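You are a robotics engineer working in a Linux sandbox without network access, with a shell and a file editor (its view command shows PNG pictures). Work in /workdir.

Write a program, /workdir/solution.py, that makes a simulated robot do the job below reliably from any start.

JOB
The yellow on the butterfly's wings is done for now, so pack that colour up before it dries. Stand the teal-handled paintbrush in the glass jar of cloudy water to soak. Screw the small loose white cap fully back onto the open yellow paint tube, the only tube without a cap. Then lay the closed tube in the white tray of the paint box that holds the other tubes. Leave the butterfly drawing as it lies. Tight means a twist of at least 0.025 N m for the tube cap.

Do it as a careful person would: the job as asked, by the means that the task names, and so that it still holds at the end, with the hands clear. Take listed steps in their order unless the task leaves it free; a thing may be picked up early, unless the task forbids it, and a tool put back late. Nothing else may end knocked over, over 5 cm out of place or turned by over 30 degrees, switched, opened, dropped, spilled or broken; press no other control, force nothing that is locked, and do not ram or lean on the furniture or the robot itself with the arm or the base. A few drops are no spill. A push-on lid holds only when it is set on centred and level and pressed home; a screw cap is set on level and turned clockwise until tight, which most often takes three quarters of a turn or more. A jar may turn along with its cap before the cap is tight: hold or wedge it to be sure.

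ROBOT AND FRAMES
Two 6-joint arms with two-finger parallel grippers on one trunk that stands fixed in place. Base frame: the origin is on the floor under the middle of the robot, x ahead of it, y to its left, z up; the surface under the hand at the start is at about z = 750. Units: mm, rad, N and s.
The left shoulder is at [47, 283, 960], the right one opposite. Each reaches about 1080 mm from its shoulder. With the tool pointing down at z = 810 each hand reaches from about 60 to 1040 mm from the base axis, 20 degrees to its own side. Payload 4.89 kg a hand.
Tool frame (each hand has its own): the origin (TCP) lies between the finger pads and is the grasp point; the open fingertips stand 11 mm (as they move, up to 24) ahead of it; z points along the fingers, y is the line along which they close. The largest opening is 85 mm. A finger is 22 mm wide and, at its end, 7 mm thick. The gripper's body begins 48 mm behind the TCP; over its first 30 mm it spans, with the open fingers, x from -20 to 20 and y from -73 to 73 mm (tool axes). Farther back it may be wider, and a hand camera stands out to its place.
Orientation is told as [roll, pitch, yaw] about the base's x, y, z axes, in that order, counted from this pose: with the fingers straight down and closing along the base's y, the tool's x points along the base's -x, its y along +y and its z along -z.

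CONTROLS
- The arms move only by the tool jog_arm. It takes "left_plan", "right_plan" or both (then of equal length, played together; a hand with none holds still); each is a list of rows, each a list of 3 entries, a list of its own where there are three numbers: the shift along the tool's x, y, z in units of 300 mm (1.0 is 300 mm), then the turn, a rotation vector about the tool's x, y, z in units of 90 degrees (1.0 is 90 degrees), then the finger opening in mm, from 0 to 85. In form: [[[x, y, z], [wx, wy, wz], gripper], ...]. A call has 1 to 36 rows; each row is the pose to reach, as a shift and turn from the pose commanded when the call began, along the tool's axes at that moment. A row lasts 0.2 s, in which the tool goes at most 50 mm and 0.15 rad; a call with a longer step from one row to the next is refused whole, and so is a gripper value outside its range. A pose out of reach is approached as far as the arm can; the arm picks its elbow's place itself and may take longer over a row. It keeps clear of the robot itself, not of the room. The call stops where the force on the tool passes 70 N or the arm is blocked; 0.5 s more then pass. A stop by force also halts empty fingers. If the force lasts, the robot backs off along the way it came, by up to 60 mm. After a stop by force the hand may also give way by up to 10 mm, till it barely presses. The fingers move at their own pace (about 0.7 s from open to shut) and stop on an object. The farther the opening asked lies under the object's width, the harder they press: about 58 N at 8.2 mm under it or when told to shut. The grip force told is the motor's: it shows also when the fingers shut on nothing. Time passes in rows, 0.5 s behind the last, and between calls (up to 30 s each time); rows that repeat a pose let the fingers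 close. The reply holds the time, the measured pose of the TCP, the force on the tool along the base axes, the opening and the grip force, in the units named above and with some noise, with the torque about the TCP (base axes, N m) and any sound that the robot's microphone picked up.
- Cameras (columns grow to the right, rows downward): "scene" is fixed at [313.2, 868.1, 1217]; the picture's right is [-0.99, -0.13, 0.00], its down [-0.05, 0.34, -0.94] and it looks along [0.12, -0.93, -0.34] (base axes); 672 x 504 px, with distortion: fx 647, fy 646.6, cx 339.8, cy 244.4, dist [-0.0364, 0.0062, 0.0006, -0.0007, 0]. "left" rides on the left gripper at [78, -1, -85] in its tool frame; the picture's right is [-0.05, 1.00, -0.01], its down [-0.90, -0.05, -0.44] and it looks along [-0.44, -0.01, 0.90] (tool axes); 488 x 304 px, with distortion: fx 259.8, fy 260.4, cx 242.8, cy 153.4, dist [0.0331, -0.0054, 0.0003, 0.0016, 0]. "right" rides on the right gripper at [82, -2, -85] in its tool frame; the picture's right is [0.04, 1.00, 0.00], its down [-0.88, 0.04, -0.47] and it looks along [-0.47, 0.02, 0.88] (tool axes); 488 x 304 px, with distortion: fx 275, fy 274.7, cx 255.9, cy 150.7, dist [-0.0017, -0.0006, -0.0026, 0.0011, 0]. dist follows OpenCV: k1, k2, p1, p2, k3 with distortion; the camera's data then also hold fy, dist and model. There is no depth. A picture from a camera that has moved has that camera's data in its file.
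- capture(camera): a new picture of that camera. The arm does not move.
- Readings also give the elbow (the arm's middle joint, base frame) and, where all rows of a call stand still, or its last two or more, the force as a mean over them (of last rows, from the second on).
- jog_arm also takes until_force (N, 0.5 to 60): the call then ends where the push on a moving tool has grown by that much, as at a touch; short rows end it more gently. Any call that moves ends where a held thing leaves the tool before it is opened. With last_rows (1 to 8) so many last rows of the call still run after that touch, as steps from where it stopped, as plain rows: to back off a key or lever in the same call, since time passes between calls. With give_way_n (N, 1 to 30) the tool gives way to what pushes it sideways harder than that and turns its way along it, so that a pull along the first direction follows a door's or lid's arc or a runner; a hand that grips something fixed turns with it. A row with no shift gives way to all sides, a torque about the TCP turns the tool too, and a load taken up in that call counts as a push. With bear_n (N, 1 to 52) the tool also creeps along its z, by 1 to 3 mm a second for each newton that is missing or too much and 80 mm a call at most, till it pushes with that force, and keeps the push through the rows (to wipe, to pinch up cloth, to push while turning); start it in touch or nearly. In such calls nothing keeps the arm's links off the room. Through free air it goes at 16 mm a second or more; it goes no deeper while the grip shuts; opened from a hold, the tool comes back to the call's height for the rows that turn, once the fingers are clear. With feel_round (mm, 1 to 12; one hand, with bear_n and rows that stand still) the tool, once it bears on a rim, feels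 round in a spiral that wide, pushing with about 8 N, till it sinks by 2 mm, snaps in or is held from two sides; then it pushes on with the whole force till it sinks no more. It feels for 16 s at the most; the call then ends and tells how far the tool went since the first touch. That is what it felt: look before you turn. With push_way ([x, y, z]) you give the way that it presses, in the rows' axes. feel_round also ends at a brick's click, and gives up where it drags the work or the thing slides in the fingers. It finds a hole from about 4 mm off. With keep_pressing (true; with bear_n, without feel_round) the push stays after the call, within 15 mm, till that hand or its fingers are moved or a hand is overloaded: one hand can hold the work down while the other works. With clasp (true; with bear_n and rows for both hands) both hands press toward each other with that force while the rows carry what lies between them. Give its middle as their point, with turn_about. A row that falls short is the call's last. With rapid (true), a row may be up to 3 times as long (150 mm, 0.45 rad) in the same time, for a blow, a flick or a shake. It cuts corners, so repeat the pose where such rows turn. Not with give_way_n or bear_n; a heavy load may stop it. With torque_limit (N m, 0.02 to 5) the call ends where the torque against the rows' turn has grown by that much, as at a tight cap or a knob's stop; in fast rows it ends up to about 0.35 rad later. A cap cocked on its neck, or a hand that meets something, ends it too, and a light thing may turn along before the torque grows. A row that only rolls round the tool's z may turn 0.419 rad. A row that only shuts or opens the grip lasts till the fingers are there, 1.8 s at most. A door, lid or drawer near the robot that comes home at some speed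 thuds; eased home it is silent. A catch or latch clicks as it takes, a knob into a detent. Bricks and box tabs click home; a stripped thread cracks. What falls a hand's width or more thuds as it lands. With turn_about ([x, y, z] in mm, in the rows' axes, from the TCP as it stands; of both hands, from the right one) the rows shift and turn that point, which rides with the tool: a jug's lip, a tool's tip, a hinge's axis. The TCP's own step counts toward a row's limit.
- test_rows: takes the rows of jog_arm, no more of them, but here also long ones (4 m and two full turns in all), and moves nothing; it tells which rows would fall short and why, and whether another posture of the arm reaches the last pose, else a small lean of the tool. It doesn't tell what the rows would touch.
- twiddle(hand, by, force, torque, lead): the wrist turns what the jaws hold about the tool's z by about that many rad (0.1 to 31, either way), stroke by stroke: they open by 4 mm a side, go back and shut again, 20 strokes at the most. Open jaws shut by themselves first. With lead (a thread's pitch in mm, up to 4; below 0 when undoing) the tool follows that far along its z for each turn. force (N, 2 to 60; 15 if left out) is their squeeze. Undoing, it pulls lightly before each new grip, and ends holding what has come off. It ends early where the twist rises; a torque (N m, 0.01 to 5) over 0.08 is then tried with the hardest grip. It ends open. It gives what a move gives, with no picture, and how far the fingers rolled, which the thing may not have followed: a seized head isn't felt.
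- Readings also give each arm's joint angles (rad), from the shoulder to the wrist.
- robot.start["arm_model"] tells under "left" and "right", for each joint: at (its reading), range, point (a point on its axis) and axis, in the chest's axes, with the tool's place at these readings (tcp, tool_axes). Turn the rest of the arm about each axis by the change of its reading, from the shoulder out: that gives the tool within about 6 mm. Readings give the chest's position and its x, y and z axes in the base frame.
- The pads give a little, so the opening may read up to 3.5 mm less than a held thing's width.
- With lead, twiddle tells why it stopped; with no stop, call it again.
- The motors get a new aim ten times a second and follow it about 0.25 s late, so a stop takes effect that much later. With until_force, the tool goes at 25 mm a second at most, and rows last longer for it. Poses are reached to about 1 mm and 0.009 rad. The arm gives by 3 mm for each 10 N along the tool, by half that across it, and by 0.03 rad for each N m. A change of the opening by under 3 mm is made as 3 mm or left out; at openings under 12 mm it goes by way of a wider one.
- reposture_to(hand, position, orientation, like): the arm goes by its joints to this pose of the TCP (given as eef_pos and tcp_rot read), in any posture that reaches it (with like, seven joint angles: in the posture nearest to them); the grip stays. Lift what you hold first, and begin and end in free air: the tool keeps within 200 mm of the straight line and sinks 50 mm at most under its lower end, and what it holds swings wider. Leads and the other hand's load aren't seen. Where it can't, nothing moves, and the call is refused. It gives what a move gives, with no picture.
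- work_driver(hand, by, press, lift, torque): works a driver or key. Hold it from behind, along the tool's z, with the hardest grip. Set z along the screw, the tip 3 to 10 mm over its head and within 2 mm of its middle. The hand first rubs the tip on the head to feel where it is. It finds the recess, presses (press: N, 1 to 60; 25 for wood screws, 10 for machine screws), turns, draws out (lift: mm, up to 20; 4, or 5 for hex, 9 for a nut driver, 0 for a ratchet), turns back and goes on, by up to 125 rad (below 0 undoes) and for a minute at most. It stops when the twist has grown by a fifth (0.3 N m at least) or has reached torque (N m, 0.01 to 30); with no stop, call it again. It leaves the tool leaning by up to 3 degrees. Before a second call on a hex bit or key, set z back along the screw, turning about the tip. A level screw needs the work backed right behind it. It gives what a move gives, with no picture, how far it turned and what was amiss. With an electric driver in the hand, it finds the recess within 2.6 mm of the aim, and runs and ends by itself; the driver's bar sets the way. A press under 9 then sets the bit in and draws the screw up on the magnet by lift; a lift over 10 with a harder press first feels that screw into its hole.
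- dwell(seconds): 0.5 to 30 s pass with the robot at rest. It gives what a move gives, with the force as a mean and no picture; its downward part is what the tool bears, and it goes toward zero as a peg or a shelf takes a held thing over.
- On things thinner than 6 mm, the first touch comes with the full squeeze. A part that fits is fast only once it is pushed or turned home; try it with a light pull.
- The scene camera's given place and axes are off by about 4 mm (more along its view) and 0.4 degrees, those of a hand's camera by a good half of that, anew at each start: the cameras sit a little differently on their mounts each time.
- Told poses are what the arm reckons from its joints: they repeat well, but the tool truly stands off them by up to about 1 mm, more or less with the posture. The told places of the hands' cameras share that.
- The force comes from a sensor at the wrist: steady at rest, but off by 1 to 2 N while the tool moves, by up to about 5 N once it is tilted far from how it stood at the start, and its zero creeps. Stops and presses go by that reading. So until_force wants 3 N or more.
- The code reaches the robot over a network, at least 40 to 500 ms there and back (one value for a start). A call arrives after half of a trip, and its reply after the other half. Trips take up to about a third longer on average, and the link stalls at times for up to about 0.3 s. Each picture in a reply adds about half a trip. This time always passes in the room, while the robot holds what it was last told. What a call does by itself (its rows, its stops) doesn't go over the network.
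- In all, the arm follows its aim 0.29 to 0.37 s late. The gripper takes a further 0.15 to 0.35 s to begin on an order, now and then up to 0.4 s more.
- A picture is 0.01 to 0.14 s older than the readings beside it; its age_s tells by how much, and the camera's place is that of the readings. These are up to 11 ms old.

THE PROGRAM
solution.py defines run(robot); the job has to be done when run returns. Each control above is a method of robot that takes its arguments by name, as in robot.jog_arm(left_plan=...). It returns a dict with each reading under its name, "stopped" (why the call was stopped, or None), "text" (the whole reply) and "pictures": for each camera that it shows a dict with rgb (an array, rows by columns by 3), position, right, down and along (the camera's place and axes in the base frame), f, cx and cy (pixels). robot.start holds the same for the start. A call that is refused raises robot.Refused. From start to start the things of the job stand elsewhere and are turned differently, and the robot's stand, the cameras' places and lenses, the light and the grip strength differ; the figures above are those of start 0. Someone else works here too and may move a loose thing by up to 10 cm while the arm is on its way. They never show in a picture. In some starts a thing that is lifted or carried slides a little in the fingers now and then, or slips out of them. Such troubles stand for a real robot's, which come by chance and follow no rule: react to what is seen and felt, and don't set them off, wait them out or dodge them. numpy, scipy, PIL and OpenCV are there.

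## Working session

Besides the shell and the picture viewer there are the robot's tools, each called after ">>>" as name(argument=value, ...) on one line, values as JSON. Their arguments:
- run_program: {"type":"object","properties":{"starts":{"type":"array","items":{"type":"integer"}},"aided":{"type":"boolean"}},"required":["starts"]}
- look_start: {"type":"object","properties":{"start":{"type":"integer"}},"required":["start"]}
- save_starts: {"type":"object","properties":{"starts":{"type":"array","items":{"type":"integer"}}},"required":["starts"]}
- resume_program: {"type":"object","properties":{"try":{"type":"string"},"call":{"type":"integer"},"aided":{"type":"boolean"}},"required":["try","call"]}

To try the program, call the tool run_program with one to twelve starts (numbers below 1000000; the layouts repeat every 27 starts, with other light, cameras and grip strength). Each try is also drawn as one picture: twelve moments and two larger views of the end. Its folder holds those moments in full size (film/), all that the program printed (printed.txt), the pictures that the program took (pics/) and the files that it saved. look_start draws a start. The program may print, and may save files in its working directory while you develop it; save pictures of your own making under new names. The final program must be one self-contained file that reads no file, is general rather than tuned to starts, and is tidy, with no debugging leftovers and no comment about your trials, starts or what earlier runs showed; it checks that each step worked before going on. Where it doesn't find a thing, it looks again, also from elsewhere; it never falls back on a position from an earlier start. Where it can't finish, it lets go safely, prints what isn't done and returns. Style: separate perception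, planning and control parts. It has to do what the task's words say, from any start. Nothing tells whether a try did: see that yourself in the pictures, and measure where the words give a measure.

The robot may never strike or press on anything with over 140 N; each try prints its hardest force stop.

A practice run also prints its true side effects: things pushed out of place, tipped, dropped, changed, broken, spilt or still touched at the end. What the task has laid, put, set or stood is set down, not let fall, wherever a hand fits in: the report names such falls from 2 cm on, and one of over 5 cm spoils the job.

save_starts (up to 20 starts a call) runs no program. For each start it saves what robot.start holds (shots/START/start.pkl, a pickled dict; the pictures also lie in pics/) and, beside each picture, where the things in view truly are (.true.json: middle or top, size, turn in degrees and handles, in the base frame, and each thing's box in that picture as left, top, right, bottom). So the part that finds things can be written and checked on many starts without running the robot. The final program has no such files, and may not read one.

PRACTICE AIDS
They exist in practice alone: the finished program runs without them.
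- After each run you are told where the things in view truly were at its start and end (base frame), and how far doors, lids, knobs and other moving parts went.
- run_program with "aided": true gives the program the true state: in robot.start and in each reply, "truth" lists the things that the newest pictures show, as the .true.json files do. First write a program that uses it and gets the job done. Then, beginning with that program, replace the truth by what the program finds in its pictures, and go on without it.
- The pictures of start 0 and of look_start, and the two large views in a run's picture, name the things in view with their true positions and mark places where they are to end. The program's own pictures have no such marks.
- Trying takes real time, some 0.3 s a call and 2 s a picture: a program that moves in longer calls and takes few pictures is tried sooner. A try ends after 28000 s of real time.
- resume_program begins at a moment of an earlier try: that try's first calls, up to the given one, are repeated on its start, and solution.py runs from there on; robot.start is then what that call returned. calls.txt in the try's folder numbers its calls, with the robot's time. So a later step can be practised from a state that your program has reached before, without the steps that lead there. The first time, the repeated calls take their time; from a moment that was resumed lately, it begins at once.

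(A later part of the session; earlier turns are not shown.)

```bash
cd /workdir && cat src/a_head.py src/b_view.py src/c_find.py
```

```text
"""Packs up the yellow paint: brush into the water jar, cap onto the tube, tube into its tray.

The left hand moves the brush and turns the cap; the right hand holds the tube and lays it away.
Lengths are in mm, angles in rad, forces in N, all in the base frame unless said otherwise.
"""
from contextlib import suppress
from dataclasses import dataclass, replace

import cv2
import numpy as np
from scipy.optimize import least_squares, minimize
from scipy.spatial.transform import Rotation

# ======================================================================================
# Geometry
# ======================================================================================

X, Y, Z = np.eye(3)
DOWN = np.diag([-1.0, 1.0, -1.0])


def unit(v):
    return np.asarray(v, float) / np.linalg.norm(v)


def turn(axis, angle):
    return Rotation.from_rotvec(unit(axis) * angle).as_matrix()


def rotvec(matrix):
    return Rotation.from_matrix(matrix).as_rotvec()


def heading(angle):
    return np.array([np.cos(angle), np.sin(angle), 0.0])


def azimuth(v):
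    return float(np.arctan2(v[1], v[0]))


def wrap(angle):
    return (angle + np.pi) % (2 * np.pi) - np.pi


def at_height(point, z):
    return np.array([point[0], point[1], z], float)


def level_distance(a, b):
    return float(np.hypot(a[0] - b[0], a[1] - b[1]))


def tool_axes(yaw, lean=0.0):
    """Fingers down with the camera behind them as seen along yaw, then leant ahead by lean."""
    return turn(Z, yaw) @ turn(Y, -lean) @ DOWN


def circle(count):
    angles = np.linspace(0, 2 * np.pi, count, endpoint=False)
    return np.c_[np.cos(angles), np.sin(angles), np.zeros(count)]


# ======================================================================================
# Perception
# ======================================================================================

FINGER_HALF_WIDTH = 11.0


def fingertip_reach(opening):
    """How far the fingertips stand ahead of the TCP."""
    return float(np.interp(opening, [0, 14, 30, 50, 70, 85], [24, 24, 23.1, 20.5, 16, 10.8]))


def box_corners(xs, ys, zs):
    return np.array([[x, y, z] for x in xs for y in ys for z in zs], float)


def finger_boxes(opening):
    """Boxes in the tool frame that enclose both fingers."""
    tip, pad = fingertip_reach(opening), opening / 2
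    boxes = []
    for side in (-1, 1):
        boxes.append(box_corners((-13, 14), (side * (pad - 2), side * (pad + 11)), (tip - 40, tip + 3)))
        boxes.append(box_corners((-16, 16), (side * pad, side * (pad + 23)), (tip - 50, tip - 14)))
        boxes.append(box_corners((-22, 22), (side * pad, side * (pad + 50)), (tip - 80, tip - 38)))
    return boxes


def blur(layer, sigma):
    return cv2.GaussianBlur(layer, (0, 0), sigma)


def ramp(values, low, high):
    return np.clip((values - low) / (high - low), 0, 1).astype(np.float32)


def read_pixels(layer, pixels):
    pixels = np.asarray(pixels, np.float32)
    grid = pixels.reshape(-1, pixels.shape[-2] if pixels.ndim > 1 else 1, 2)
    values = cv2.remap(layer, grid, None, cv2.INTER_LINEAR)
    return values.reshape(pixels.shape[:-1] + layer.shape[2:])


class View:
    """One picture with its camera model, and its colours told relative to the wooden table's."""

    def __init__(self, picture, hidden=(), shift=0.0):
        self.rgb = np.asarray(picture["rgb"], np.float32)
        self.position = np.asarray(picture["position"], float) + shift
        self.axes = np.array([picture["right"], picture["down"], picture["along"]], float)
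        self.focal = np.array([picture["f"], picture.get("fy", picture["f"])], float)
        self.middle = np.array([picture["cx"], picture["cy"]], float)
        self.dist = np.asarray(picture.get("dist", np.zeros(5)), float)

        self.clear = np.zeros(self.rgb.shape[:2], np.float32)
        self.clear[1:-1, 1:-1] = 1
        for corners in hidden:
            self.hide(corners)

        red, green, blue = np.moveaxis(np.log(blur(self.rgb, 0.6) + 12), 2, 0)
        cool, greenish, light = blue - red, green - red, (red + green + blue) / 3
        lit = (self.clear > 0) & (light > np.median(light) - 0.6)
        wood = lit & (np.abs(cool - np.percentile(cool[lit], 25)) < 0.1)
        self.cool = cool - np.median(cool[wood])
        self.greenish = greenish - np.median(greenish[wood])
        self.light = light - np.median(light[wood])
        self.grey = ramp(self.cool, 0.08, 0.22)
        self.yellow = ramp(self.greenish - self.cool, 0.2, 0.5) * ramp(self.greenish, -0.12, -0.02)
        self.teal = ramp(self.greenish, 0.22, 0.42) * ramp(self.cool, 0.25, 0.45)

    def hide(self, corners):
        """Leaves a convex body, and what lies behind it, out of all searches."""
        cv2.fillConvexPoly(self.clear, cv2.convexHull(self.project(corners).round().astype(np.int32)), 0)

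    def project(self, points, shift=0.0):
        local = (np.asarray(points, float) - self.position - shift) @ self.axes.T
        x, y = np.moveaxis(np.clip(local[..., :2] / np.maximum(local[..., 2:], 1.0), -4, 4), -1, 0)
        k1, k2, p1, p2, k3 = self.dist
        r2 = np.minimum(x * x + y * y, 2.5)
        gain = 1 + r2 * (k1 + r2 * (k2 + r2 * k3))
        bent = np.stack([x * gain + 2 * p1 * x * y + p2 * (r2 + 2 * x * x),
                         y * gain + 2 * p2 * x * y + p1 * (r2 + 2 * y * y)], -1)
        return bent * self.focal + self.middle

    def rays(self, pixels):
        matrix = np.array([[self.focal[0], 0, self.middle[0]], [0, self.focal[1], self.middle[1]], [0, 0, 1]])
        flat = cv2.undistortPoints(np.asarray(pixels, float).reshape(-1, 1, 2), matrix, self.dist)[:, 0]
        return np.c_[flat, np.ones(len(flat))] @ self.axes

    def on_plane(self, pixels, point, normal=Z):
        rays = self.rays(pixels)
        return self.position + rays * ((point - self.position) @ normal / (rays @ normal))[:, None]

    def sample(self, layer, points):
        return read_pixels(layer, self.project(points))

    def pixels_per_mm(self, point):
        return self.focal[0] / ((point - self.position) @ self.axes[2])


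def likeness(view, points, other_view, other_points):
    """The correlation of the colours that two views show at corresponding points."""
    seen = view.sample(view.clear, points) * other_view.sample(other_view.clear, other_points) > 0.99
    if seen.sum() < 100:
        return 0.0
    first, second = view.sample(view.rgb, points[seen]), other_view.sample(other_view.rgb, other_points[seen])
    first, second = first - first.mean(axis=0), second - second.mean(axis=0)
    return float((first * second).sum() / max(np.linalg.norm(first) * np.linalg.norm(second), 1.0))


def level_grid(centre, half, step):
    """Points of a level square; rows run along x, columns along y."""
    offsets = np.arange(-half, half + step / 2, step)
    return centre + offsets[:, None, None] * X + offsets[None, :, None] * Y


@dataclass
class Pose:
    """Where a thing lies on the table, and how well its pattern matched there."""
    point: np.ndarray
    yaw: float = 0.0
    score: float = 0.0

    def place(self, points):
        return self.point + np.asarray(points, float) @ turn(Z, self.yaw).T


def patch(xs, ys, z, step=2.0):
    return np.array([[x, y, z] for x in np.arange(xs[0], xs[1] + 0.01, step)
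                     for y in np.arange(ys[0], ys[1] + 0.01, step)], float)


def rings(radii, z, count=24):
    return np.vstack([circle(count) * radius + z * Z for radius in radii])


def pattern_score(view, pattern, pose):
    """A pattern is a list of (layer, points, weight): the weighted sum of the layers' means."""
    total = 0.0
    for layer, points, weight in pattern:
        pixels = view.project(pose.place(points))
        clear = read_pixels(view.clear, pixels)
        total += weight * (read_pixels(layer, pixels) * clear).sum() / max(clear.sum(), 0.5 * len(points))
    return float(total)


def stamp(points, step):
    cells = np.round(points[:, :2] / step).astype(int)
    reach = np.abs(cells).max()
    kernel = np.zeros((2 * reach + 1, 2 * reach + 1), np.float32)
    np.add.at(kernel, tuple((cells + reach).T), 1 / len(points))
    return kernel


def spread(flat, points, step):
    """The mean of a level map over the points, for every place of their origin."""
    return cv2.filter2D(flat, -1, stamp(points, step), borderType=cv2.BORDER_CONSTANT)


def peak(scores):
    return np.unravel_index(scores.argmax(), scores.shape)


def search_pattern(view, pattern, centre, half, step, yaws=(0.0,)):
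    """The best pose of a pattern within a square of the table."""
    grid = level_grid(centre, half, step)
    maps = [view.sample(layer * view.clear, grid + points[:, 2].mean() * Z) for layer, points, _ in pattern]
    best, best_yaw = np.full(grid.shape[:2], -np.inf), np.zeros(grid.shape[:2])
    for yaw in yaws:
        scores = sum(weight * spread(flat, points @ turn(Z, yaw).T, step)
                     for flat, (_, points, weight) in zip(maps, pattern))
        best_yaw[scores > best] = yaw
        best = np.maximum(best, scores)
    return Pose(grid[peak(best)], best_yaw[peak(best)])


def refine_pose(score, pose, shift=2.0, swing=0.0):
    """Climbs from a pose to the nearest maximum of score(pose)."""
    scales = np.array([shift, shift, swing] if swing else [shift, shift])

    def moved(change):
        change = change * scales
        return Pose(pose.point + [change[0], change[1], 0], pose.yaw + (change[2] if swing else 0))

    simplex = np.vstack([np.zeros(len(scales)), np.eye(len(scales))])
    fit = minimize(lambda change: -score(moved(change)), simplex[0], method="Nelder-Mead",
                   options={"initial_simplex": simplex, "xatol": 0.02, "fatol": 1e-4, "maxfev": 200})
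    best = moved(fit.x)
    return Pose(best.point, best.yaw, -fit.fun)


def refine_pattern(view, pattern, pose, shift=2.0, swing=0.0):
    return refine_pose(lambda trial: pattern_score(view, pattern, trial), pose, shift, swing)


# ---- Brush: its pose is the middle of the teal handle, with yaw toward the blunt end ----

BRUSH_RADIUS = 3.5
BRUSH_TEAL_LENGTH = 121
BRUSH_TIP = -102
BRUSH_END = 98


def find_brush(view, centre, half):
    table = centre[2]
    teal = view.teal * view.clear
    blobs = cv2.morphologyEx((teal > 0.3).astype(np.uint8), cv2.MORPH_CLOSE, np.ones((7, 7), np.uint8))
    count, labels, stats, _ = cv2.connectedComponentsWithStats(blobs)
    best = None
    for label in range(1, count):
        if stats[label, cv2.CC_STAT_AREA] < 30:
            continue
        rows, columns = np.nonzero(labels == label)
        points = view.on_plane(np.c_[columns, rows], (table + BRUSH_RADIUS) * Z)
        weights = teal[rows, columns] + 1e-3
        middle = np.average(points, axis=0, weights=weights)
        variances, directions = np.linalg.eigh(np.cov(points[:, :2].T, aweights=weights))
        if variances[0] > 4.0 ** 2 or np.abs(middle - centre).max() > half:
            continue
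        along = np.r_[directions[:, 1], 0]
        steps = np.arange(-130.0, 130.0)
        covered = steps[view.sample(teal, middle + steps[:, None] * along) > 0.4]
        if len(covered) < 0.5 * BRUSH_TEAL_LENGTH or abs(np.ptp(covered) / BRUSH_TEAL_LENGTH - 1) > 0.18:
            continue
        middle = middle + along * (covered[0] + covered[-1]) / 2
        beyond = (np.ptp(covered) / 2 + np.arange(4.0, 26.0))[:, None] * along
        ahead, behind = (view.sample(view.light, middle + side * beyond).mean() for side in (1, -1))
        found = Pose(at_height(middle, table), azimuth(along if ahead < behind else -along), abs(ahead - behind))
        if best is None or found.score > best.score:
            best = found
    return best


# ---- Jar ----

JAR_RADIUS = 37
JAR_HEIGHT = 92
JAR_FLOOR = 6


def dark_lines(view):
    return ramp(cv2.morphologyEx(view.light, cv2.MORPH_BLACKHAT, np.ones((7, 7), np.uint8)), 0.05, 0.25)


def find_jar(view, centre, half):
    """Looks for the dark lines of the glass rim all round a patch of cloudy water."""
    step = 2.0
    grid = level_grid(centre, half, step)
    lines = view.sample(dark_lines(view) * view.clear, grid + (JAR_HEIGHT - 6) * Z)
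    lines = cv2.dilate(lines, np.ones((3, 3), np.uint8))
    arcs = np.sort([spread(lines, arc, step) for arc in np.split(circle(72) * 31, 12)], axis=0)
    cloudy = ramp(view.greenish, 0.01, 0.06) * (1 - ramp(view.cool, 0.15, 0.25)) * view.clear
    water = spread(view.sample(cloudy, grid + JAR_HEIGHT / 2 * Z), rings((6, 12, 18, 24), 0), step)
    busy = spread(lines, rings((4, 9, 14), 0), step)
    scores = arcs[:8].mean(axis=0) * (0.25 + 0.75 * water) * (1 - busy)
    cell = peak(scores)
    return Pose(grid[cell], 0.0, float(scores[cell])) if scores[cell] > 0.22 else None


def jar_stayed(before, after, jar):
    """Whether two pictures of the fixed camera show the same where the jar's water is."""
    across = heading(azimuth(jar - before.position) + np.pi / 2)
    points = jar + patch((-JAR_RADIUS - 12, JAR_RADIUS + 12), (-20, 60), 0) @ [across, Z, X]
    log("jar stayed", likeness(before, points, after, points))  # DEV
    return likeness(before, points, after, points) > 0.8


def brush_in_jar(view, jar):
    """Whether teal shows along some line that stands on the jar's floor and passes its mouth."""
    feet = jar + rings((0, 16, 32), JAR_FLOOR, 16)
    mouths = jar + rings((8, 16, 22, 28), JAR_HEIGHT, 72)
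    ways = mouths[None] - feet[:, None]
    ways /= np.linalg.norm(ways, axis=2, keepdims=True)
    points = feet[:, None, None] + ways[:, :, None] * np.arange(95.0, 156.0, 6)[:, None]
    log("brush in jar", view.sample(view.teal * view.clear, points).mean(axis=2).max())  # DEV
    return view.sample(view.teal * view.clear, points).mean(axis=2).max() > 0.7


# ---- Tube: its pose is its middle, with yaw toward the neck ----

TUBE_TAIL, TUBE_SHOULDER, TUBE_NECK = -35.0, 29.5, 35.0
TUBE_LABEL = 10.5
TUBE_SLOPE = 0.09


def tube_axis_point(along):
    """A point of the lying tube's axis, which rises from the flat tail to the round shoulder."""
    return np.array([along, 0.0, 4.7 + TUBE_SLOPE * along])


def tube_outline(margin):
    """Points that far outside the outline of the lying tube, the neck left out."""
    points = []
    for along in np.arange(TUBE_TAIL + 2, TUBE_SHOULDER - 1, 2):
        half = np.interp(along, [-28, 0, TUBE_SHOULDER], [10, 8.3, 7.1]) + margin
        points += [tube_axis_point(along) + side * half * Y for side in (-1, 1)]
    points += [tube_axis_point(TUBE_TAIL - margin) + y * Y for y in np.linspace(-8, 8, 16)]
    points += [tube_axis_point(TUBE_SHOULDER + margin) + y * Y for y in (-6.2, -5.8, 5.8, 6.2)]
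    return np.array(points)


def tube_label(margin):
    angles = circle(32)
    points = np.sign(angles) * np.abs(angles) ** 0.7 * [14.5 + margin, 7.5 + margin, 0] + TUBE_LABEL * X
    points[:, 2] = 4.7 + TUBE_SLOPE * points[:, 0] + np.interp(points[:, 0], [-4, 25], [4, 7]) * np.abs(angles[:, 0])
    return points


def find_tube(view, centre, half):
    solid = np.maximum(view.grey, view.yellow)
    solid = cv2.morphologyEx(solid, cv2.MORPH_CLOSE, np.ones((3, 3), np.uint8))
    shape = [(solid, patch((-32, 26), (-5, 5), 5), 1.0),
             (solid, np.vstack([tube_outline(5), tube_outline(8), patch((48, 52), (-8, 8), 5)]), -1.0),
             (view.yellow, patch((0, 22), (-4, 4), 9), 0.3),
             (view.yellow, patch((-32, -10), (-6, 6), 4), -0.5)]
    edges = [(solid, np.vstack([tube_outline(-0.7), tube_outline(-1.8)]), 1.0),
             (solid, np.vstack([tube_outline(0.7), tube_outline(1.8)]), -1.0),
             (view.yellow, np.vstack([tube_label(-1), tube_label(-2.5)]), 0.5),
             (view.yellow, np.vstack([tube_label(1), tube_label(2.5)]), -0.5)]
    rough = search_pattern(view, shape, centre, half, 2.5, np.radians(np.arange(0, 360, 10)))
    rough = refine_pattern(view, shape, rough, 2.0, 0.06)
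    if rough.score < 0.72:
        return None
    both_ways = [rough, Pose(rough.place([-5.5, 0, 0]), rough.yaw + np.pi)]
    best = max((refine_pattern(view, edges, pose, 1.5, 0.03) for pose in both_ways), key=lambda pose: pose.score)
    return best if best.score > 0.66 else None


def wears_cap(view, tube):
    """The bare neck is half as wide as the cap, and shorter."""
    points = patch((TUBE_NECK + 1, TUBE_NECK + 6), (-3, 3), tube_axis_point(TUBE_NECK)[2], 1)
    log("wears cap", pattern_score(view, [(view.grey, points, 1.0)], tube))  # DEV
    return pattern_score(view, [(view.grey, points, 1.0)], tube) > 0.6


# ---- Tray: its pose is the middle of its two rows of tubes, with yaw toward their tails ----

SLOTS = np.array([[x, y, 0.0] for x in (-41.3, 41.3) for y in 17.0 * np.arange(-4, 5)])
TRAY_TOP = 17.0


def slot_points(points):
    return (SLOTS[:, None] + points[None]).reshape(-1, 3)


def printed(view):
    """Marks what is neither white nor light grey."""
    white = (view.grey > 0.9) & (view.clear > 0) & (view.light > -0.3)
    if white.sum() < 50:
        return np.ones_like(view.grey)
    tint = np.hypot(view.cool - np.median(view.cool[white]), view.greenish - np.median(view.greenish[white]))
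    return np.maximum(ramp(tint, 0.15, 0.45), ramp(-view.light, 0.7, 1.1))


def find_tray(view, centre, half):
    colour = printed(view)
    label = -TUBE_LABEL
    bands = [(colour, slot_points(patch((label - 9, label + 9), (-4.5, 4.5), 14, 3)), 1.0),
             (colour, slot_points(patch((16, 31), (-6, 6), 12, 3)), -0.5),
             (colour, slot_points(patch((-41, -29), (-6, 6), 14, 3)), -0.5),
             (view.grey, np.vstack([patch((-86, -80), (-84, 78), 14, 6), patch((54, 84), (-84, 78), 14, 6)]), 0.5),
             (view.grey, np.vstack([patch((-112, -100), (-84, 78), 14, 6), patch((100, 112), (-84, 78), 14, 6)]), -0.3)]
    flanks = np.vstack([patch((label - 11, label + 15), (y, y), 12.5) for y in (-8.5, 8.5)])
    ends = np.vstack([patch((x - 1, x + 1), (-3, 3), 14) for x in (label - 16, label + 16)])
    labels = [(colour, slot_points(patch((label - 13, label + 13), (-4, 4), 13.5)), 1.0),
              (colour, slot_points(flanks), -0.7),
              (colour, slot_points(ends), -0.3)]
    rough = search_pattern(view, bands, centre, half, 3.0, np.radians(np.arange(0, 360, 6)))
    rough = refine_pattern(view, bands, rough, 3.0, 0.03)
    if rough.score < 0.75:
        return None
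    fits = [refine_pattern(view, labels, Pose(rough.place(y * Y), rough.yaw), 1.5, 0.015) for y in (-17, -6, 6, 17)]
    return max(fits, key=lambda pose: pose.score + pattern_score(view, bands + tray_sides(view), pose))


def tray_sides(view):
    inside = np.vstack([patch((-80, 80), (y, y + 4), 15, 4) for y in (-82, 78)])
    outside = np.vstack([patch((-80, 80), (y, y + 4), 15, 4) for y in (-101, 97)])
    return [(view.grey, inside, 0.5), (view.grey, outside, -0.5)]


def find_empty_slot(view, tray):
    """The slot that shows neither a label nor lettering, as the pose of a tube's tail direction."""
    colour, lettering = printed(view), dark_lines(view)
    contents = [(colour, patch((-20, 0), (-4, 4), 13), 1.0), (lettering, patch((-18, 22), (-3, 3), 12, 1), 1.5)]
    slots = [Pose(tray.place(slot), tray.yaw) for slot in SLOTS]
    slots = [slot for slot in slots if view.sample(view.clear, slot.place(contents[1][1])).mean() > 0.9]
    for slot in slots:
        slot.score = pattern_score(view, contents, slot)
    emptiest = min(slots, key=lambda slot: slot.score, default=None)
    return emptiest if emptiest is not None and emptiest.score < 0.35 else None


def tray_stayed(before, after, tray):
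    """Whether a later view shows the tray where an earlier one did."""
    points = patch((-92, 92), (-92, 92), TRAY_TOP - 4)
    known = tray.place(points)
    fit = refine_pose(lambda pose: likeness(before, known, after, pose.place(points)), tray, 2.0, 0.02)
    log("tray again", fit, fit.point - tray.point)  # DEV
    return fit.score > 0.6 and np.linalg.norm(fit.place(SLOTS) - tray.place(SLOTS), axis=1).max() < 4


def lies_in_slot(view, slot):
    """Whether a yellow label shows in line with the slot, and white beyond both its ends."""
    label = -TUBE_LABEL
    pattern = [(view.yellow, patch((label - 11, label + 11), (-4, 4), 13), 1.0),
               (view.yellow, np.vstack([patch((label + x, label + x + 4), (-4, 4), 13) for x in (-23, 19)]), -1.0)]
    score = max(pattern_score(view, pattern, Pose(slot.place(x * X), slot.yaw)) for x in range(-6, 7, 2))
    log("in slot", score)  # DEV
    return score > 0.6
```

```bash
cd /workdir && cat src/d_cap.py src/e_plan.py
```

```text
# ---- Cap: its pose is its middle; when it lies on its side, yaw is toward its closed top ----

CAP_LENGTH = 12.0
CAP_MOUTH_RADIUS, CAP_TOP_RADIUS = 5.5, 4.6


def above_surroundings(layer, reach):
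    steps = np.clip(128 + 80 * layer, 0, 255).astype(np.uint8)
    return (steps.astype(np.float32) - cv2.medianBlur(steps, 2 * int(reach) + 1)) / 80


def find_cap(view, centre, half):
    """A small colourless speck with bare table all round it, whichever way up it lies."""
    reach = 14 * view.pixels_per_mm(centre)
    cooler, lighter = (above_surroundings(layer, reach) for layer in (view.cool, view.light))
    speck = np.maximum(ramp(cooler, 0.04, 0.12), ramp(np.abs(lighter), 0.12, 0.35))
    colourless = ramp(cooler, -0.2, -0.08) * (1 - view.teal) * ramp(view.light, -1.6, -1.2)
    bare = (1 - speck) * (1 - view.yellow) * ramp(view.light, -1.3, -0.9)
    paper = ramp(view.cool, 0.15, 0.3)
    fits = []
    for ground in (bare * (1 - paper), 0.95 * bare * paper):
        pattern = [(speck * colourless, rings((1, 2.5, 3.5, 4.5), 7), 1.0),
                   (ground, rings((9.5, 11), 7), 0.7), (ground, rings((13, 16, 19), 5), 1.3)]
        fits.append(refine_pattern(view, pattern, search_pattern(view, pattern, centre, half, 1.5), 1.5))
    best = max(fits, key=lambda pose: pose.score)
    return best if best.score > 2.5 else None


def end_ring(view, pose, radius):
    """The lightness round the upper end of a standing cap."""
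    return view.sample(view.light, pose.place(rings([radius], CAP_LENGTH)))


def find_standing_cap(view, centre, half):
    """Either end of the cap shows from above as a light ring round a darker middle."""
    def contrast(pose):
        return end_ring(view, pose, 4.0) - end_ring(view, pose, 2.3)

    rough = find_cap(view, centre, half)
    if rough is None:
        return None
    start = max((Pose(point) for point in rough.place(patch((-4, 4), (-4, 4), 0, 0.5))),
                key=lambda pose: np.percentile(contrast(pose), 20))
    best = refine_pose(lambda pose: np.sqrt(np.clip(contrast(pose), 0, None)).mean(), start, 0.4)
    return Pose(best.point, 0.0, float(np.percentile(contrast(best), 20)))


def silhouette(view, points):
    """Evenly spaced pixels round the outline of a convex body."""
    hull = cv2.convexHull(view.project(points).astype(np.float32))[:, 0]
    hull = np.vstack([hull, hull[:1]])
    way = np.r_[0, np.cumsum(np.linalg.norm(np.diff(hull, axis=0), axis=1))]
    stations = np.linspace(0, way[-1], 48, endpoint=False)
    return np.c_[np.interp(stations, way, hull[:, 0]), np.interp(stations, way, hull[:, 1])]


def lying_cap_rims(margin):
    across = circle(24) @ [Y, Z, X]
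    return np.vstack([side * (CAP_LENGTH / 2 + margin) * X + radius * Z + (radius + margin) * across
                      for side, radius in ((-1, CAP_MOUTH_RADIUS), (1, CAP_TOP_RADIUS))])


def fit_lying_cap(view, point, yaws):
    """For each yaw, where the cap's outline and its dark ends match best."""
    reach = 14 * view.pixels_per_mm(point)
    cooler, lighter = (above_surroundings(layer, reach) for layer in (view.cool, view.light))
    body = ramp(cooler, 0, max(view.sample(cooler, point + rings((1, 2, 3), 8)).mean(), 0.05))
    dark = ramp(-lighter, 0.2, 1.2)
    solid = np.maximum(body, ramp(-lighter, 0.4, 0.8))

    def score(pose):
        total = sum(weight * read_pixels(solid, silhouette(view, pose.place(lying_cap_rims(margin)))).mean()
                    for margin, weight in ((-0.7, 1.0), (0.7, -1.0)))
        facing = unit(view.position - pose.point) @ heading(pose.yaw)
        end = [CAP_LENGTH / 2, 0, CAP_TOP_RADIUS] if facing > 0 else [-CAP_LENGTH / 2, 0, CAP_MOUTH_RADIUS]
        return total + abs(facing) * view.sample(dark, pose.place(end + np.arange(-2, 3)[:, None] * Y)).mean()

    return [refine_pose(score, Pose(point, yaw), 0.8) for yaw in yaws]


def study_cap(views, point):
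    """From views all round: "upright", "inverted" or "lying" with the cap's pose, or None if it is no cap."""
    finds = [(view, find_standing_cap(view, point, 40)) for view in views]
    finds = [(view, pose) for view, pose in finds if pose and level_distance(pose.point, point) < 10]
    if len(finds) < max(2, len(views) - 1):
        return None
    log("ring", [round(pose.score, 2) for _, pose in finds])  # DEV
    if min(pose.score for _, pose in finds) > 0.17:
        broad = np.mean([end_ring(view, pose, 5.0) - end_ring(view, pose, 1.5) for view, pose in finds])
        log("broad", broad)  # DEV
        return "inverted" if broad > 0.65 else "upright", Pose(np.mean([pose.point for _, pose in finds], axis=0))
    yaws = np.radians(np.arange(0, 360, 7.5))
    fits = max(zip(*(fit_lying_cap(view, point, yaws) for view, _ in finds)),
               key=lambda poses: sum(pose.score for pose in poses))
    return "lying", Pose(np.mean([pose.point for pose in fits], axis=0), fits[0].yaw)


def find_dot(view, layer, point, axes, radius, leeway):
    """Where a layer stands out most above a ring round it, in the x-y plane of axes: the pixel and the contrast."""
    offsets = level_grid(np.zeros(3), leeway + radius, 0.25)
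    layer = blur(layer, 0.8)
    values = view.sample(layer, point + offsets @ axes.T)
    ring = np.max([view.sample(layer, point + (offsets + radius * way) @ axes.T) for way in circle(16)], axis=0)
    cell = peak(values - ring)
    middle, contrast = offsets[cell], float(values[cell] - ring[cell])
    for _ in range(3 if contrast > 0 else 0):
        weights = np.clip(values - ring[cell], 0, None) * (np.linalg.norm(offsets - middle, axis=2) < radius)
        middle = np.tensordot(weights, offsets, 2) / weights.sum()
    return view.project(point + axes @ middle), contrast


def locate_neck(sightings, guess):
    """The dot of paint in the tube's neck, from (view, tool axes) of a hand that rolls round it."""
    dots = []
    for view, axes in sightings:
        pixel, contrast = find_dot(view, view.rgb[..., :2].mean(axis=2) - view.rgb[..., 2], guess, axes, 3.5, 8)
        log("neck dot", pixel, contrast)  # DEV
        if contrast > 12:
            dots.append((view, axes, pixel))
    if len(dots) < 3:
        return None

    def errors(unknowns):
        point, camera_shift = unknowns[:3], unknowns[3:]
        misses = [view.project(point, axes @ camera_shift) - pixel for view, axes, pixel in dots]
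        return np.r_[np.ravel(misses), 0.3 * camera_shift]

    fit = least_squares(errors, np.r_[guess, 0, 0, 0], loss="soft_l1")
    log("neck", fit.x[:3] - guess, fit.x[3:], fit.fun[:-3])  # DEV
    return fit.x[:3] if np.median(np.abs(fit.fun[:-3])) < 1.0 else None


def locate_mouth(sightings, reach):
    """The held cap's dark mouth in the tool frame, from (other hand's view, TCP, tool axes)."""
    dots = []
    for view, position, axes in sightings:
        pixel, contrast = find_dot(view, -np.log(view.rgb.mean(axis=2) + 12), position + reach * axes[:, 2], axes, 4.2, 8)
        log("mouth dot", pixel, contrast)  # DEV
        if contrast > 0.5:
            dots.append((view, position, axes, pixel))
    if len(dots) < 3:
        return None

    def errors(unknowns):
        mouth, camera_shift = unknowns[:3], unknowns[3:]
        misses = [view.project(position + axes @ mouth, camera_shift) - pixel for view, position, axes, pixel in dots]
        return np.r_[np.ravel(misses), 0.15 * camera_shift, 0.05 * (mouth[2] - reach)]

    fit = least_squares(errors, np.r_[reach * Z, 0, 0, 0], loss="soft_l1")
    log("mouth", fit.x[:3] - reach * Z, fit.x[3:], fit.fun[:-4])  # DEV
    return fit.x[:3] if np.median(np.abs(fit.fun[:-4])) < 1.0 else None


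# ======================================================================================
# Planning
# ======================================================================================

ROW_SHIFT, ROW_TURN = 42.0, 0.14


class Kinematics:
    """One arm's chain of joints, to tell beforehand which tool paths it can follow."""

    def __init__(self, model, chest_position, chest_axes):
        chest = np.array(chest_axes, float)
        self.rest = np.array(model["at"])
        self.limits = np.array(model["range"])
        self.points = np.array(model["point"]) @ chest + chest_position
        self.hinges = np.array(model["axis"]) @ chest
        self.tcp = np.array(model["tcp"]) @ chest + chest_position
        self.tool = Rotation.from_matrix((np.array(model["tool_axes"]) @ chest).T).as_matrix()
        self.moving = self.limits[:, 1] > self.limits[:, 0]

    def forward(self, joints):
        rotation, offset, hinges, points = np.eye(3), np.zeros(3), [], []
        turns = Rotation.from_rotvec(self.hinges * (joints - self.rest)[:, None]).as_matrix()
        for point, hinge, step in zip(self.points, self.hinges, turns):
            hinges.append(rotation @ hinge)
            points.append(rotation @ point + offset)
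            rotation = rotation @ step
            offset = points[-1] - rotation @ point
        position = rotation @ self.tcp + offset
        jacobian = np.c_[np.cross(hinges, position - np.array(points)) / 300, hinges].T
        return position, rotation @ self.tool, jacobian

    def solve(self, position, axes, joints):
        for _ in range(12):
            reached, reached_axes, jacobian = self.forward(joints)
            error = np.r_[(position - reached) / 300, rotvec(axes @ reached_axes.T)]
            if np.linalg.norm(error) < 1e-3:
                return joints
            joints = joints + np.linalg.solve(jacobian.T @ jacobian + 1e-3 * np.eye(len(joints)), jacobian.T @ error)
        return None

    def is_easy(self, joints):
        """Within the joints' ranges, with neither elbow nor wrist stretched out."""
        room = np.minimum(joints - self.limits[:, 0], self.limits[:, 1] - joints)[self.moving].min()
        return room > 0.02 and joints[3] > 0.3 and np.sin(joints[5]) > 0.3

    def follow(self, poses, joints):
        """The joint angles at the end of a path, or None if the arm cannot follow it."""
        for position, axes in poses:
            joints = self.solve(position, axes, joints)
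            if joints is None or not self.is_easy(joints):
                return None
        return joints


def glide(start, end, shift=ROW_SHIFT, long_way=False):
    """Poses along a straight line, one a row; the tool rolls the short or the long way round."""
    (position, axes), (goal, goal_axes) = start, end
    cross = np.cross(axes[:, 2], goal_axes[:, 2])
    sine = np.linalg.norm(cross)
    swing = cross * np.arctan2(sine, axes[:, 2] @ goal_axes[:, 2]) / max(sine, 1e-9)
    roll = azimuth((Rotation.from_rotvec(swing).as_matrix() @ axes).T @ goal_axes[:, 0])
    if long_way:
        roll -= np.copysign(2 * np.pi, roll)
    rows = int(max(np.linalg.norm(goal - position) / shift, np.linalg.norm(np.r_[swing, roll]) / ROW_TURN)) + 1
    return [(position + (goal - position) * part,
             Rotation.from_rotvec(swing * part).as_matrix() @ axes @ turn(Z, roll * part))
            for part in np.arange(1, rows + 1) / rows]


def nearest(poses, pose):
    return int(np.argmin([np.linalg.norm(position - pose[0]) + 200 * np.linalg.norm(axes - pose[1])
                          for position, axes in poses]))


def balls_along(start, end, radius):
    """A rod as rows of (x, y, z, radius)."""
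    count = int(np.linalg.norm(np.subtract(end, start)) / max(radius, 15)) + 2
    return np.c_[np.linspace(start, end, count), np.full(count, radius)]


HAND_BALLS = np.array([[0, 0, 0, 28], [0, 25, -40, 28], [0, -25, -40, 28], [0, 28, -75, 36], [0, -28, -75, 36],
                       [0, 0, -120, 45], [0, 0, -170, 45], [0, 0, -240, 65], [50, 0, -115, 25], [85, 0, -92, 30]], float)


def placed(balls, position, axes):
    return np.c_[balls[:, :3] @ axes.T + position, balls[:, 3]]


def clearance(balls, obstacles):
    gaps = np.linalg.norm(balls[:, None, :3] - obstacles[None, :, :3], axis=2) - balls[:, 3:] - obstacles[:, 3]
    return float(gaps.min())


def plan_route(kinematics, joints, start, end, body, obstacles, cruise):
    """The lowest path up, across and down that the arm can follow clear of the obstacles."""
    needed = min(5.0, clearance(placed(body, *start), obstacles) - 1)
    for long_way in (False, True):
        for height in cruise + np.array([0, 60, 120, 180, 260]):
            raised = [(at_height(position, max(position[2], height)), axes) for position, axes in (start, end)]
            route = glide(start, raised[0]) + glide(*raised, long_way=long_way) + glide(raised[1], end)
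            if all(clearance(placed(body, *pose), obstacles) > needed for pose in route):
                if kinematics.follow(route, joints) is not None:
                    return route
                break
    return None


@dataclass
class Grasp:
    """How to take a thing that lies on the table. Lengths count from its pose, along its yaw."""
    name: str
    find: object
    ends: tuple
    width: float
    along: float
    yaws: tuple
    gap: float
    soft: bool = False
    hover: float = 65.0

    def hover_poses(self, pose):
        return [(pose.place(self.hover * Z), tool_axes(pose.yaw + yaw)) for yaw in np.radians(self.yaws)]


BRUSH = Grasp("brush", find_brush, (BRUSH_TIP, BRUSH_END), 6.8, along=20, yaws=(0, 180), gap=0, hover=115)
OPEN_TUBE = Grasp("tube", find_tube, (TUBE_TAIL, TUBE_NECK), 15.5, along=16, yaws=(0, 180), gap=0.3, soft=True)
CLOSED_TUBE = replace(OPEN_TUBE, ends=(TUBE_TAIL, TUBE_SHOULDER + CAP_LENGTH), yaws=(180, 0), gap=1.5)
STANDING_CAP = Grasp("cap", find_standing_cap, (-6, 6), 10.0, along=0, yaws=(-45, 0, -90, 45), gap=2.5)
LYING_CAP = replace(STANDING_CAP, along=-12.5, yaws=(0, 180), gap=0.5)


@dataclass
class Load:
    """What a hand holds, and the tool pose at which it lay on the table."""
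    grasp: Grasp
    pose: Pose
    home: tuple

    def in_hand(self, points):
        """Points of the thing in the tool frame."""
        position, axes = self.home
        return (self.pose.place(points) - position) @ axes

    @property
    def box(self):
        half = self.grasp.width / 2 + 4
        return self.in_hand(box_corners(np.add(self.grasp.ends, (-4, 4)), (-half, half), (-4, 2 * half - 4)))

    @property
    def balls(self):
        radius = self.grasp.width / 2
        return balls_along(*self.in_hand([[end, 0, radius] for end in self.grasp.ends]), radius)

    def turned_round(self):
        """Tool poses that lay the thing where it was, but the other way round."""
        position, axes = self.home
        spins = [turn(Z, angle) for angle in np.radians([180, 160, -160, 140, -140, 120, -120])]
        return [(self.pose.point + spin @ (position - self.pose.point), spin @ axes) for spin in spins]


HOLDING_TILT = np.radians(58)
HOLDING_AXES = turn(X, HOLDING_TILT) @ tool_axes(np.pi / 2)


def facing_axes(slope):
    """Axes of the left hand in line with a thing that the right hand holds up, and that lay with this slope."""
    return turn(X, HOLDING_TILT + slope - np.pi / 2) @ DOWN
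```

```bash
cd /workdir && cat src/f_control.py src/f_screw.py
```

```text
# ======================================================================================
# Control
# ======================================================================================

MAX_ROWS = 36
SOFT_SQUEEZE = (4.4, 15.0)


class Setback(Exception):
    """A step did not work out; it may be tried again."""


class Link:
    """The robot and its latest readings."""

    def __init__(self, robot):
        self.robot, self.readings = robot, robot.start

    def call(self, control, **arguments):
        try:
            self.readings = getattr(self.robot, control)(**arguments)
        except self.robot.Refused as refusal:
            raise Setback(f"the robot refused a move ({refusal})") from refusal
        trace(self, control, arguments)  # DEV
        return self.readings["stopped"]

    def picture(self, camera):
        return self.robot.capture(camera=camera)["pictures"][camera]


class Arm:
    """One arm. Its aim is the pose last commanded, from which the rows of a call count."""

    def __init__(self, link, side):
        self.link, self.side = link, side
        start = link.readings
        self.kinematics = Kinematics(start["arm_model"][side], start["chest position"], start["chest axes"])
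        self.aim = self.pose
        self.opening = min(self.width, 85.0)
        self.camera_shift = np.zeros(3)
        self.load = None

    def reading(self, name):
        return np.array(self.link.readings[f"{self.side}_{name}"], float)

    @property
    def pose(self):
        return self.reading("eef_pos"), Rotation.from_euler("xyz", self.reading("tcp_rot")).as_matrix() @ DOWN

    @property
    def width(self):
        return float(self.reading("gripper_width"))

    @property
    def squeeze(self):
        return float(self.reading("grasp_force"))

    @property
    def joints(self):
        return self.reading("joint angles")

    @property
    def holding(self):
        return self.width > 2.5 and self.squeeze > 1.5

    def look(self):
        position, axes = self.pose
        boxes = finger_boxes(self.width) + ([self.load.box] if self.load else [])
        return View(self.link.picture(self.side), [box @ axes.T + position for box in boxes], axes @ self.camera_shift)

    def play(self, poses, **options):
        """Runs through the poses, one a row. Returns why the robot stopped early, or None."""
        for first in range(0, len(poses), MAX_ROWS):
            part = poses[first:first + MAX_ROWS]
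            origin, frame = self.aim
            rows = [[(frame.T @ (position - origin) / 300).tolist(),
                     (rotvec(frame.T @ axes) / (np.pi / 2)).tolist(), float(self.opening)] for position, axes in part]
            stopped = self.link.call("jog_arm", **{f"{self.side}_plan": rows}, **options)
            self.aim = part[-1]
            if not stopped and np.linalg.norm(self.pose[0] - self.aim[0]) > 8:
                stopped = "it fell short"
            if stopped:
                self.aim = self.pose
                return stopped
        return None

    def check_load(self):
        if self.load and not self.holding:
            name, self.load = self.load.grasp.name, None
            raise Setback(f"the {name} is not in the fingers")

    def follow(self, poses, **options):
        """Runs through the poses; tells whether the force or torque limit among the options ended that."""
        for _ in range(4):
            stopped = self.play(poses, **options)
            self.check_load()
            if not stopped or "left the tool" not in stopped:
                break
            poses = poses[nearest(poses, self.aim):]
        if stopped and "asked" not in stopped:
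            raise Setback(f"the {self.side} arm stopped on its way: {stopped}")
        return bool(stopped)

    def move(self, position, axes=None, shift=ROW_SHIFT):
        goal = (position, self.aim[1] if axes is None else axes)
        self.follow(glide(self.aim, goal, shift) + [goal])

    def move_by(self, change, shift=ROW_SHIFT):
        self.move(self.aim[0] + change, shift=shift)

    def trim(self, position, axes, tolerance=0.4):
        """Corrects the aim until the measured pose is the one wanted."""
        for _ in range(3):
            reached, reached_axes = self.pose
            if np.linalg.norm(position - reached) < tolerance:
                break
            self.move(self.aim[0] + position - reached, axes @ reached_axes.T @ self.aim[1])
        self.aim = position, axes

    def feel(self, change, force=4.0, shift=2.0):
        """Moves slowly until something is touched; tells whether it was."""
        position, axes = self.aim
        return self.follow(glide(self.aim, (position + change, axes), shift), until_force=force)

    def rest(self, rows=3):
        self.follow([self.aim] * rows)

    def set_fingers(self, opening):
        self.opening = float(np.clip(opening, 0, 85))
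        self.play([self.aim])

    def release(self):
        self.load = None
        self.set_fingers(self.width + 7)

    def close_firmly(self, width):
        """An opening asked only a little under a thing's width makes the fingers hunt and grip anew."""
        self.set_fingers(width - 4)

    def close_softly(self, width):
        """Closes a little at a time. The fingers take no step under 3 mm, so each goes by way of a wider one."""
        wanted = width + 1
        for _ in range(16):
            self.set_fingers(wanted + 3.5)
            self.set_fingers(wanted)
            log("  squeeze", wanted, self.width, self.squeeze)  # DEV
            if SOFT_SQUEEZE[0] < self.squeeze < SOFT_SQUEEZE[1]:
                self.set_fingers(max(wanted, self.width - 0.7))
                return
            wanted = wanted + 0.4 if self.squeeze > SOFT_SQUEEZE[0] else max(wanted - 0.4, self.width - 1.3)


THREAD_PITCH = 1.1
TIGHT_TWIST = 0.06


class Screwing:
    """The cap hand's moves along and round the neck of the tube that the other hand holds.

    Places are those of the cap's mouth, from the neck's end, in the axes `facing` (z into the neck).
    """

    def __init__(self, cap_arm, tube_arm, facing, neck, mouth):
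        self.arm, self.tube_arm = cap_arm, tube_arm
        self.facing, self.neck, self.mouth = facing, neck, mouth
        self.roll = azimuth(facing.T @ cap_arm.aim[1][:, 0])
        self.middle_roll = self.roll + cap_arm.joints[-1]
        self.first_roll, self.last_roll = self.middle_roll - 2.95, self.middle_roll + 2.95
        self.place = self.measured_place()
        self.unloaded = tube_arm.reading("force")
        self.deepest = 0.0

    def pose_for(self, place, roll):
        axes = self.facing @ turn(Z, roll)
        return self.neck + self.facing @ place - axes @ self.mouth, axes

    def measured_place(self):
        position, axes = self.arm.pose
        return self.facing.T @ (position + axes @ self.mouth - self.neck)

    def path(self, place, roll, shift, twist):
        rows = int(max(np.linalg.norm(place - self.place) / shift, abs(roll - self.roll) / twist)) + 1
        steps = np.linspace(np.r_[self.place, self.roll], np.r_[place, roll], rows + 1)[1:]
        return [self.pose_for(step[:3], step[3]) for step in steps]

    def go(self, place, roll=None, shift=0.5):
        roll = self.roll if roll is None else roll
        poses = self.path(place, roll, shift, ROW_TURN)
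        self.arm.follow(poses + poses[-1:] * 3)
        self.place, self.roll = place, roll
        self.tube_arm.check_load()

    def push(self):
        self.arm.rest()
        return float((self.tube_arm.reading("force") - self.unloaded) @ self.facing[:, 2])

    def twist(self):
        readings = []
        for _ in range(3):
            self.arm.rest(1)
            readings.append(-self.arm.reading("wrist_torque") @ self.facing[:, 2])
        return float(np.mean(readings))

    def state(self, tag):  # DEV
        log(tag, self.place.round(1), self.measured_place().round(1), "RF", (self.facing.T @ (self.tube_arm.reading("force") - self.unloaded)).round(1), "T", int(-self.arm.reading("wrist_torque") @ self.facing[:, 2] * 1000), self.tube_arm.width, self.tube_arm.squeeze, self.arm.width, self.arm.squeeze)  # DEV
    # DEV
    def sight(self):
        """Rolls the cap hand beside the tube and over its neck: each camera measures what the other hand holds."""
        beside = self.facing.T @ self.tube_arm.pose[1] @ [-4, -45, 22]
        mouths, necks = [], []
        self.go(at_height(beside, -25), self.first_roll, 25)
        for roll in self.first_roll + np.radians([0, 135, 270]):
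            self.go(beside, roll, 10)
            mouths.append((self.tube_arm.look(), *self.arm.pose))
        self.go(at_height(beside, -18), shift=10)
        for roll in self.first_roll + np.radians([270, 180, 90, 0]):
            self.go(-18 * Z, roll, 15)
            necks.append((self.arm.look(), self.arm.pose[1]))
        neck, mouth = locate_neck(necks, self.neck), locate_mouth(mouths, self.mouth[2])
        if neck is None or mouth is None:
            raise Setback("the neck or the cap's mouth does not show")
        log("neck off", self.facing.T @ (neck - self.neck))  # DEV
        self.neck, self.mouth = neck, mouth
        self.place = self.measured_place()
        position, axes = self.tube_arm.pose
        log("neck in hand", axes.T @ (neck - position))  # DEV
        self.deepest = (position - neck) @ axes[:, 0] - FINGER_HALF_WIDTH + mouth[2] - fingertip_reach(0) - 1
        if self.deepest < TUBE_NECK - TUBE_SHOULDER + 1:
            raise Setback("tube and cap sit too deep in the fingers")

    def bear(self):
        while self.push() < 1.2:
            if self.place[2] > min(self.deepest, 9):
                raise Setback("the cap did not meet the neck")
            self.go(self.place + 0.6 * Z)
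        self.state("bear")  # DEV

    def touch(self, place):
        """Comes down through place until the cap bears lightly; tells how deep that is."""
        self.go(at_height(self.place, place[2] - 2.5), shift=4)
        self.go(place - 2.5 * Z, self.first_roll)
        self.arm.trim(*self.pose_for(self.place, self.roll), 0.3)
        self.arm.rest(5)
        self.unloaded = self.tube_arm.reading("force")
        self.go(place)
        self.bear()
        return self.measured_place()[2]

    def turn_to(self, roll):
        """Turns clockwise, following the thread under a light push."""
        for roll in np.linspace(self.roll, roll, int(roll - self.roll) + 2)[1:]:
            feed = THREAD_PITCH * (roll - self.roll) / (2 * np.pi) + np.clip(0.2 * (2.0 - self.push()), -0.4, 0.4)
            self.go(self.place + feed * Z, roll)
            self.state("turn")  # DEV

    def catches(self):
        """Gives the cap a quarter turn, then tells by a light pull whether the thread has caught."""
        for _ in range(2):
            self.turn_to(self.roll + 0.8)
            self.bear()
        for _ in range(5):
            self.go(self.place - 0.6 * Z)
            self.state("pull")  # DEV
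            if self.push() < -1.3:
                self.go(self.place + 0.7 * Z)
                return True
        return False

    def start_thread(self):
        """The cap goes over the neck only within half a millimetre, so it is also tried round about."""
        for radius in (0.6, 1.0):
            self.sight()
            start = -3.0
            for offset in np.vstack([np.zeros(3), radius * circle(5)]):
                start = min(self.touch(offset + start * Z), 0) - 1
                self.tube_arm.look()  # DEV
                if self.catches():
                    self.arm.load = None
                    self.turn_to(self.last_roll)
                    return
            self.go(at_height(self.place, -25), shift=5)
        raise Setback("the cap's thread did not catch")

    def reach_over_cap(self):
        """Brings the open fingers round a cap that is on the thread already."""
        self.arm.set_fingers(22)
        self.go(-12 * Z, shift=15)
        self.go(3.5 * Z, shift=2)

    def regrip(self):
        self.arm.set_fingers(20)
        self.go(self.place, self.first_roll)
        self.arm.trim(*self.pose_for(self.place, self.roll))
        slack = self.twist()
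        self.arm.close_firmly(STANDING_CAP.width)
        self.state("regrip")  # DEV
        if not self.arm.holding or self.arm.width < 2 * CAP_TOP_RADIUS - 1.5:
            raise Setback("the fingers missed the cap")
        return slack

    def holds_twist(self, slack):
        """A torque stop lets the twist go again, so it is built up in small steps and read at rest."""
        for _ in range(8):
            if self.roll > self.last_roll - 0.05:
                break
            self.go(self.place, self.roll + 0.05)
            twist = self.twist() - slack
            self.state(f"twist {twist:.3f} at {self.roll - self.first_roll:.2f}")  # DEV
            if twist > TIGHT_TWIST:
                return True
        return False

    def tighten(self):
        """Turns on in slow strokes until the cap holds well over the twist that counts as tight."""
        lead = THREAD_PITCH / (2 * np.pi) * Z
        for _ in range(3):
            slack = self.regrip()
            while self.roll < self.last_roll - 0.1:
                poses = self.path(self.place + lead * (self.last_roll - self.roll), self.last_roll, 1.0, 0.07)
                stopped = self.arm.follow(poses, torque_limit=TIGHT_TWIST)
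                roll = self.middle_roll - self.arm.joints[-1] if stopped else self.last_roll
                self.place, self.roll = self.place + lead * (roll - self.roll), roll
                if self.holds_twist(slack):
                    return
        raise Setback("the cap did not come tight")
```

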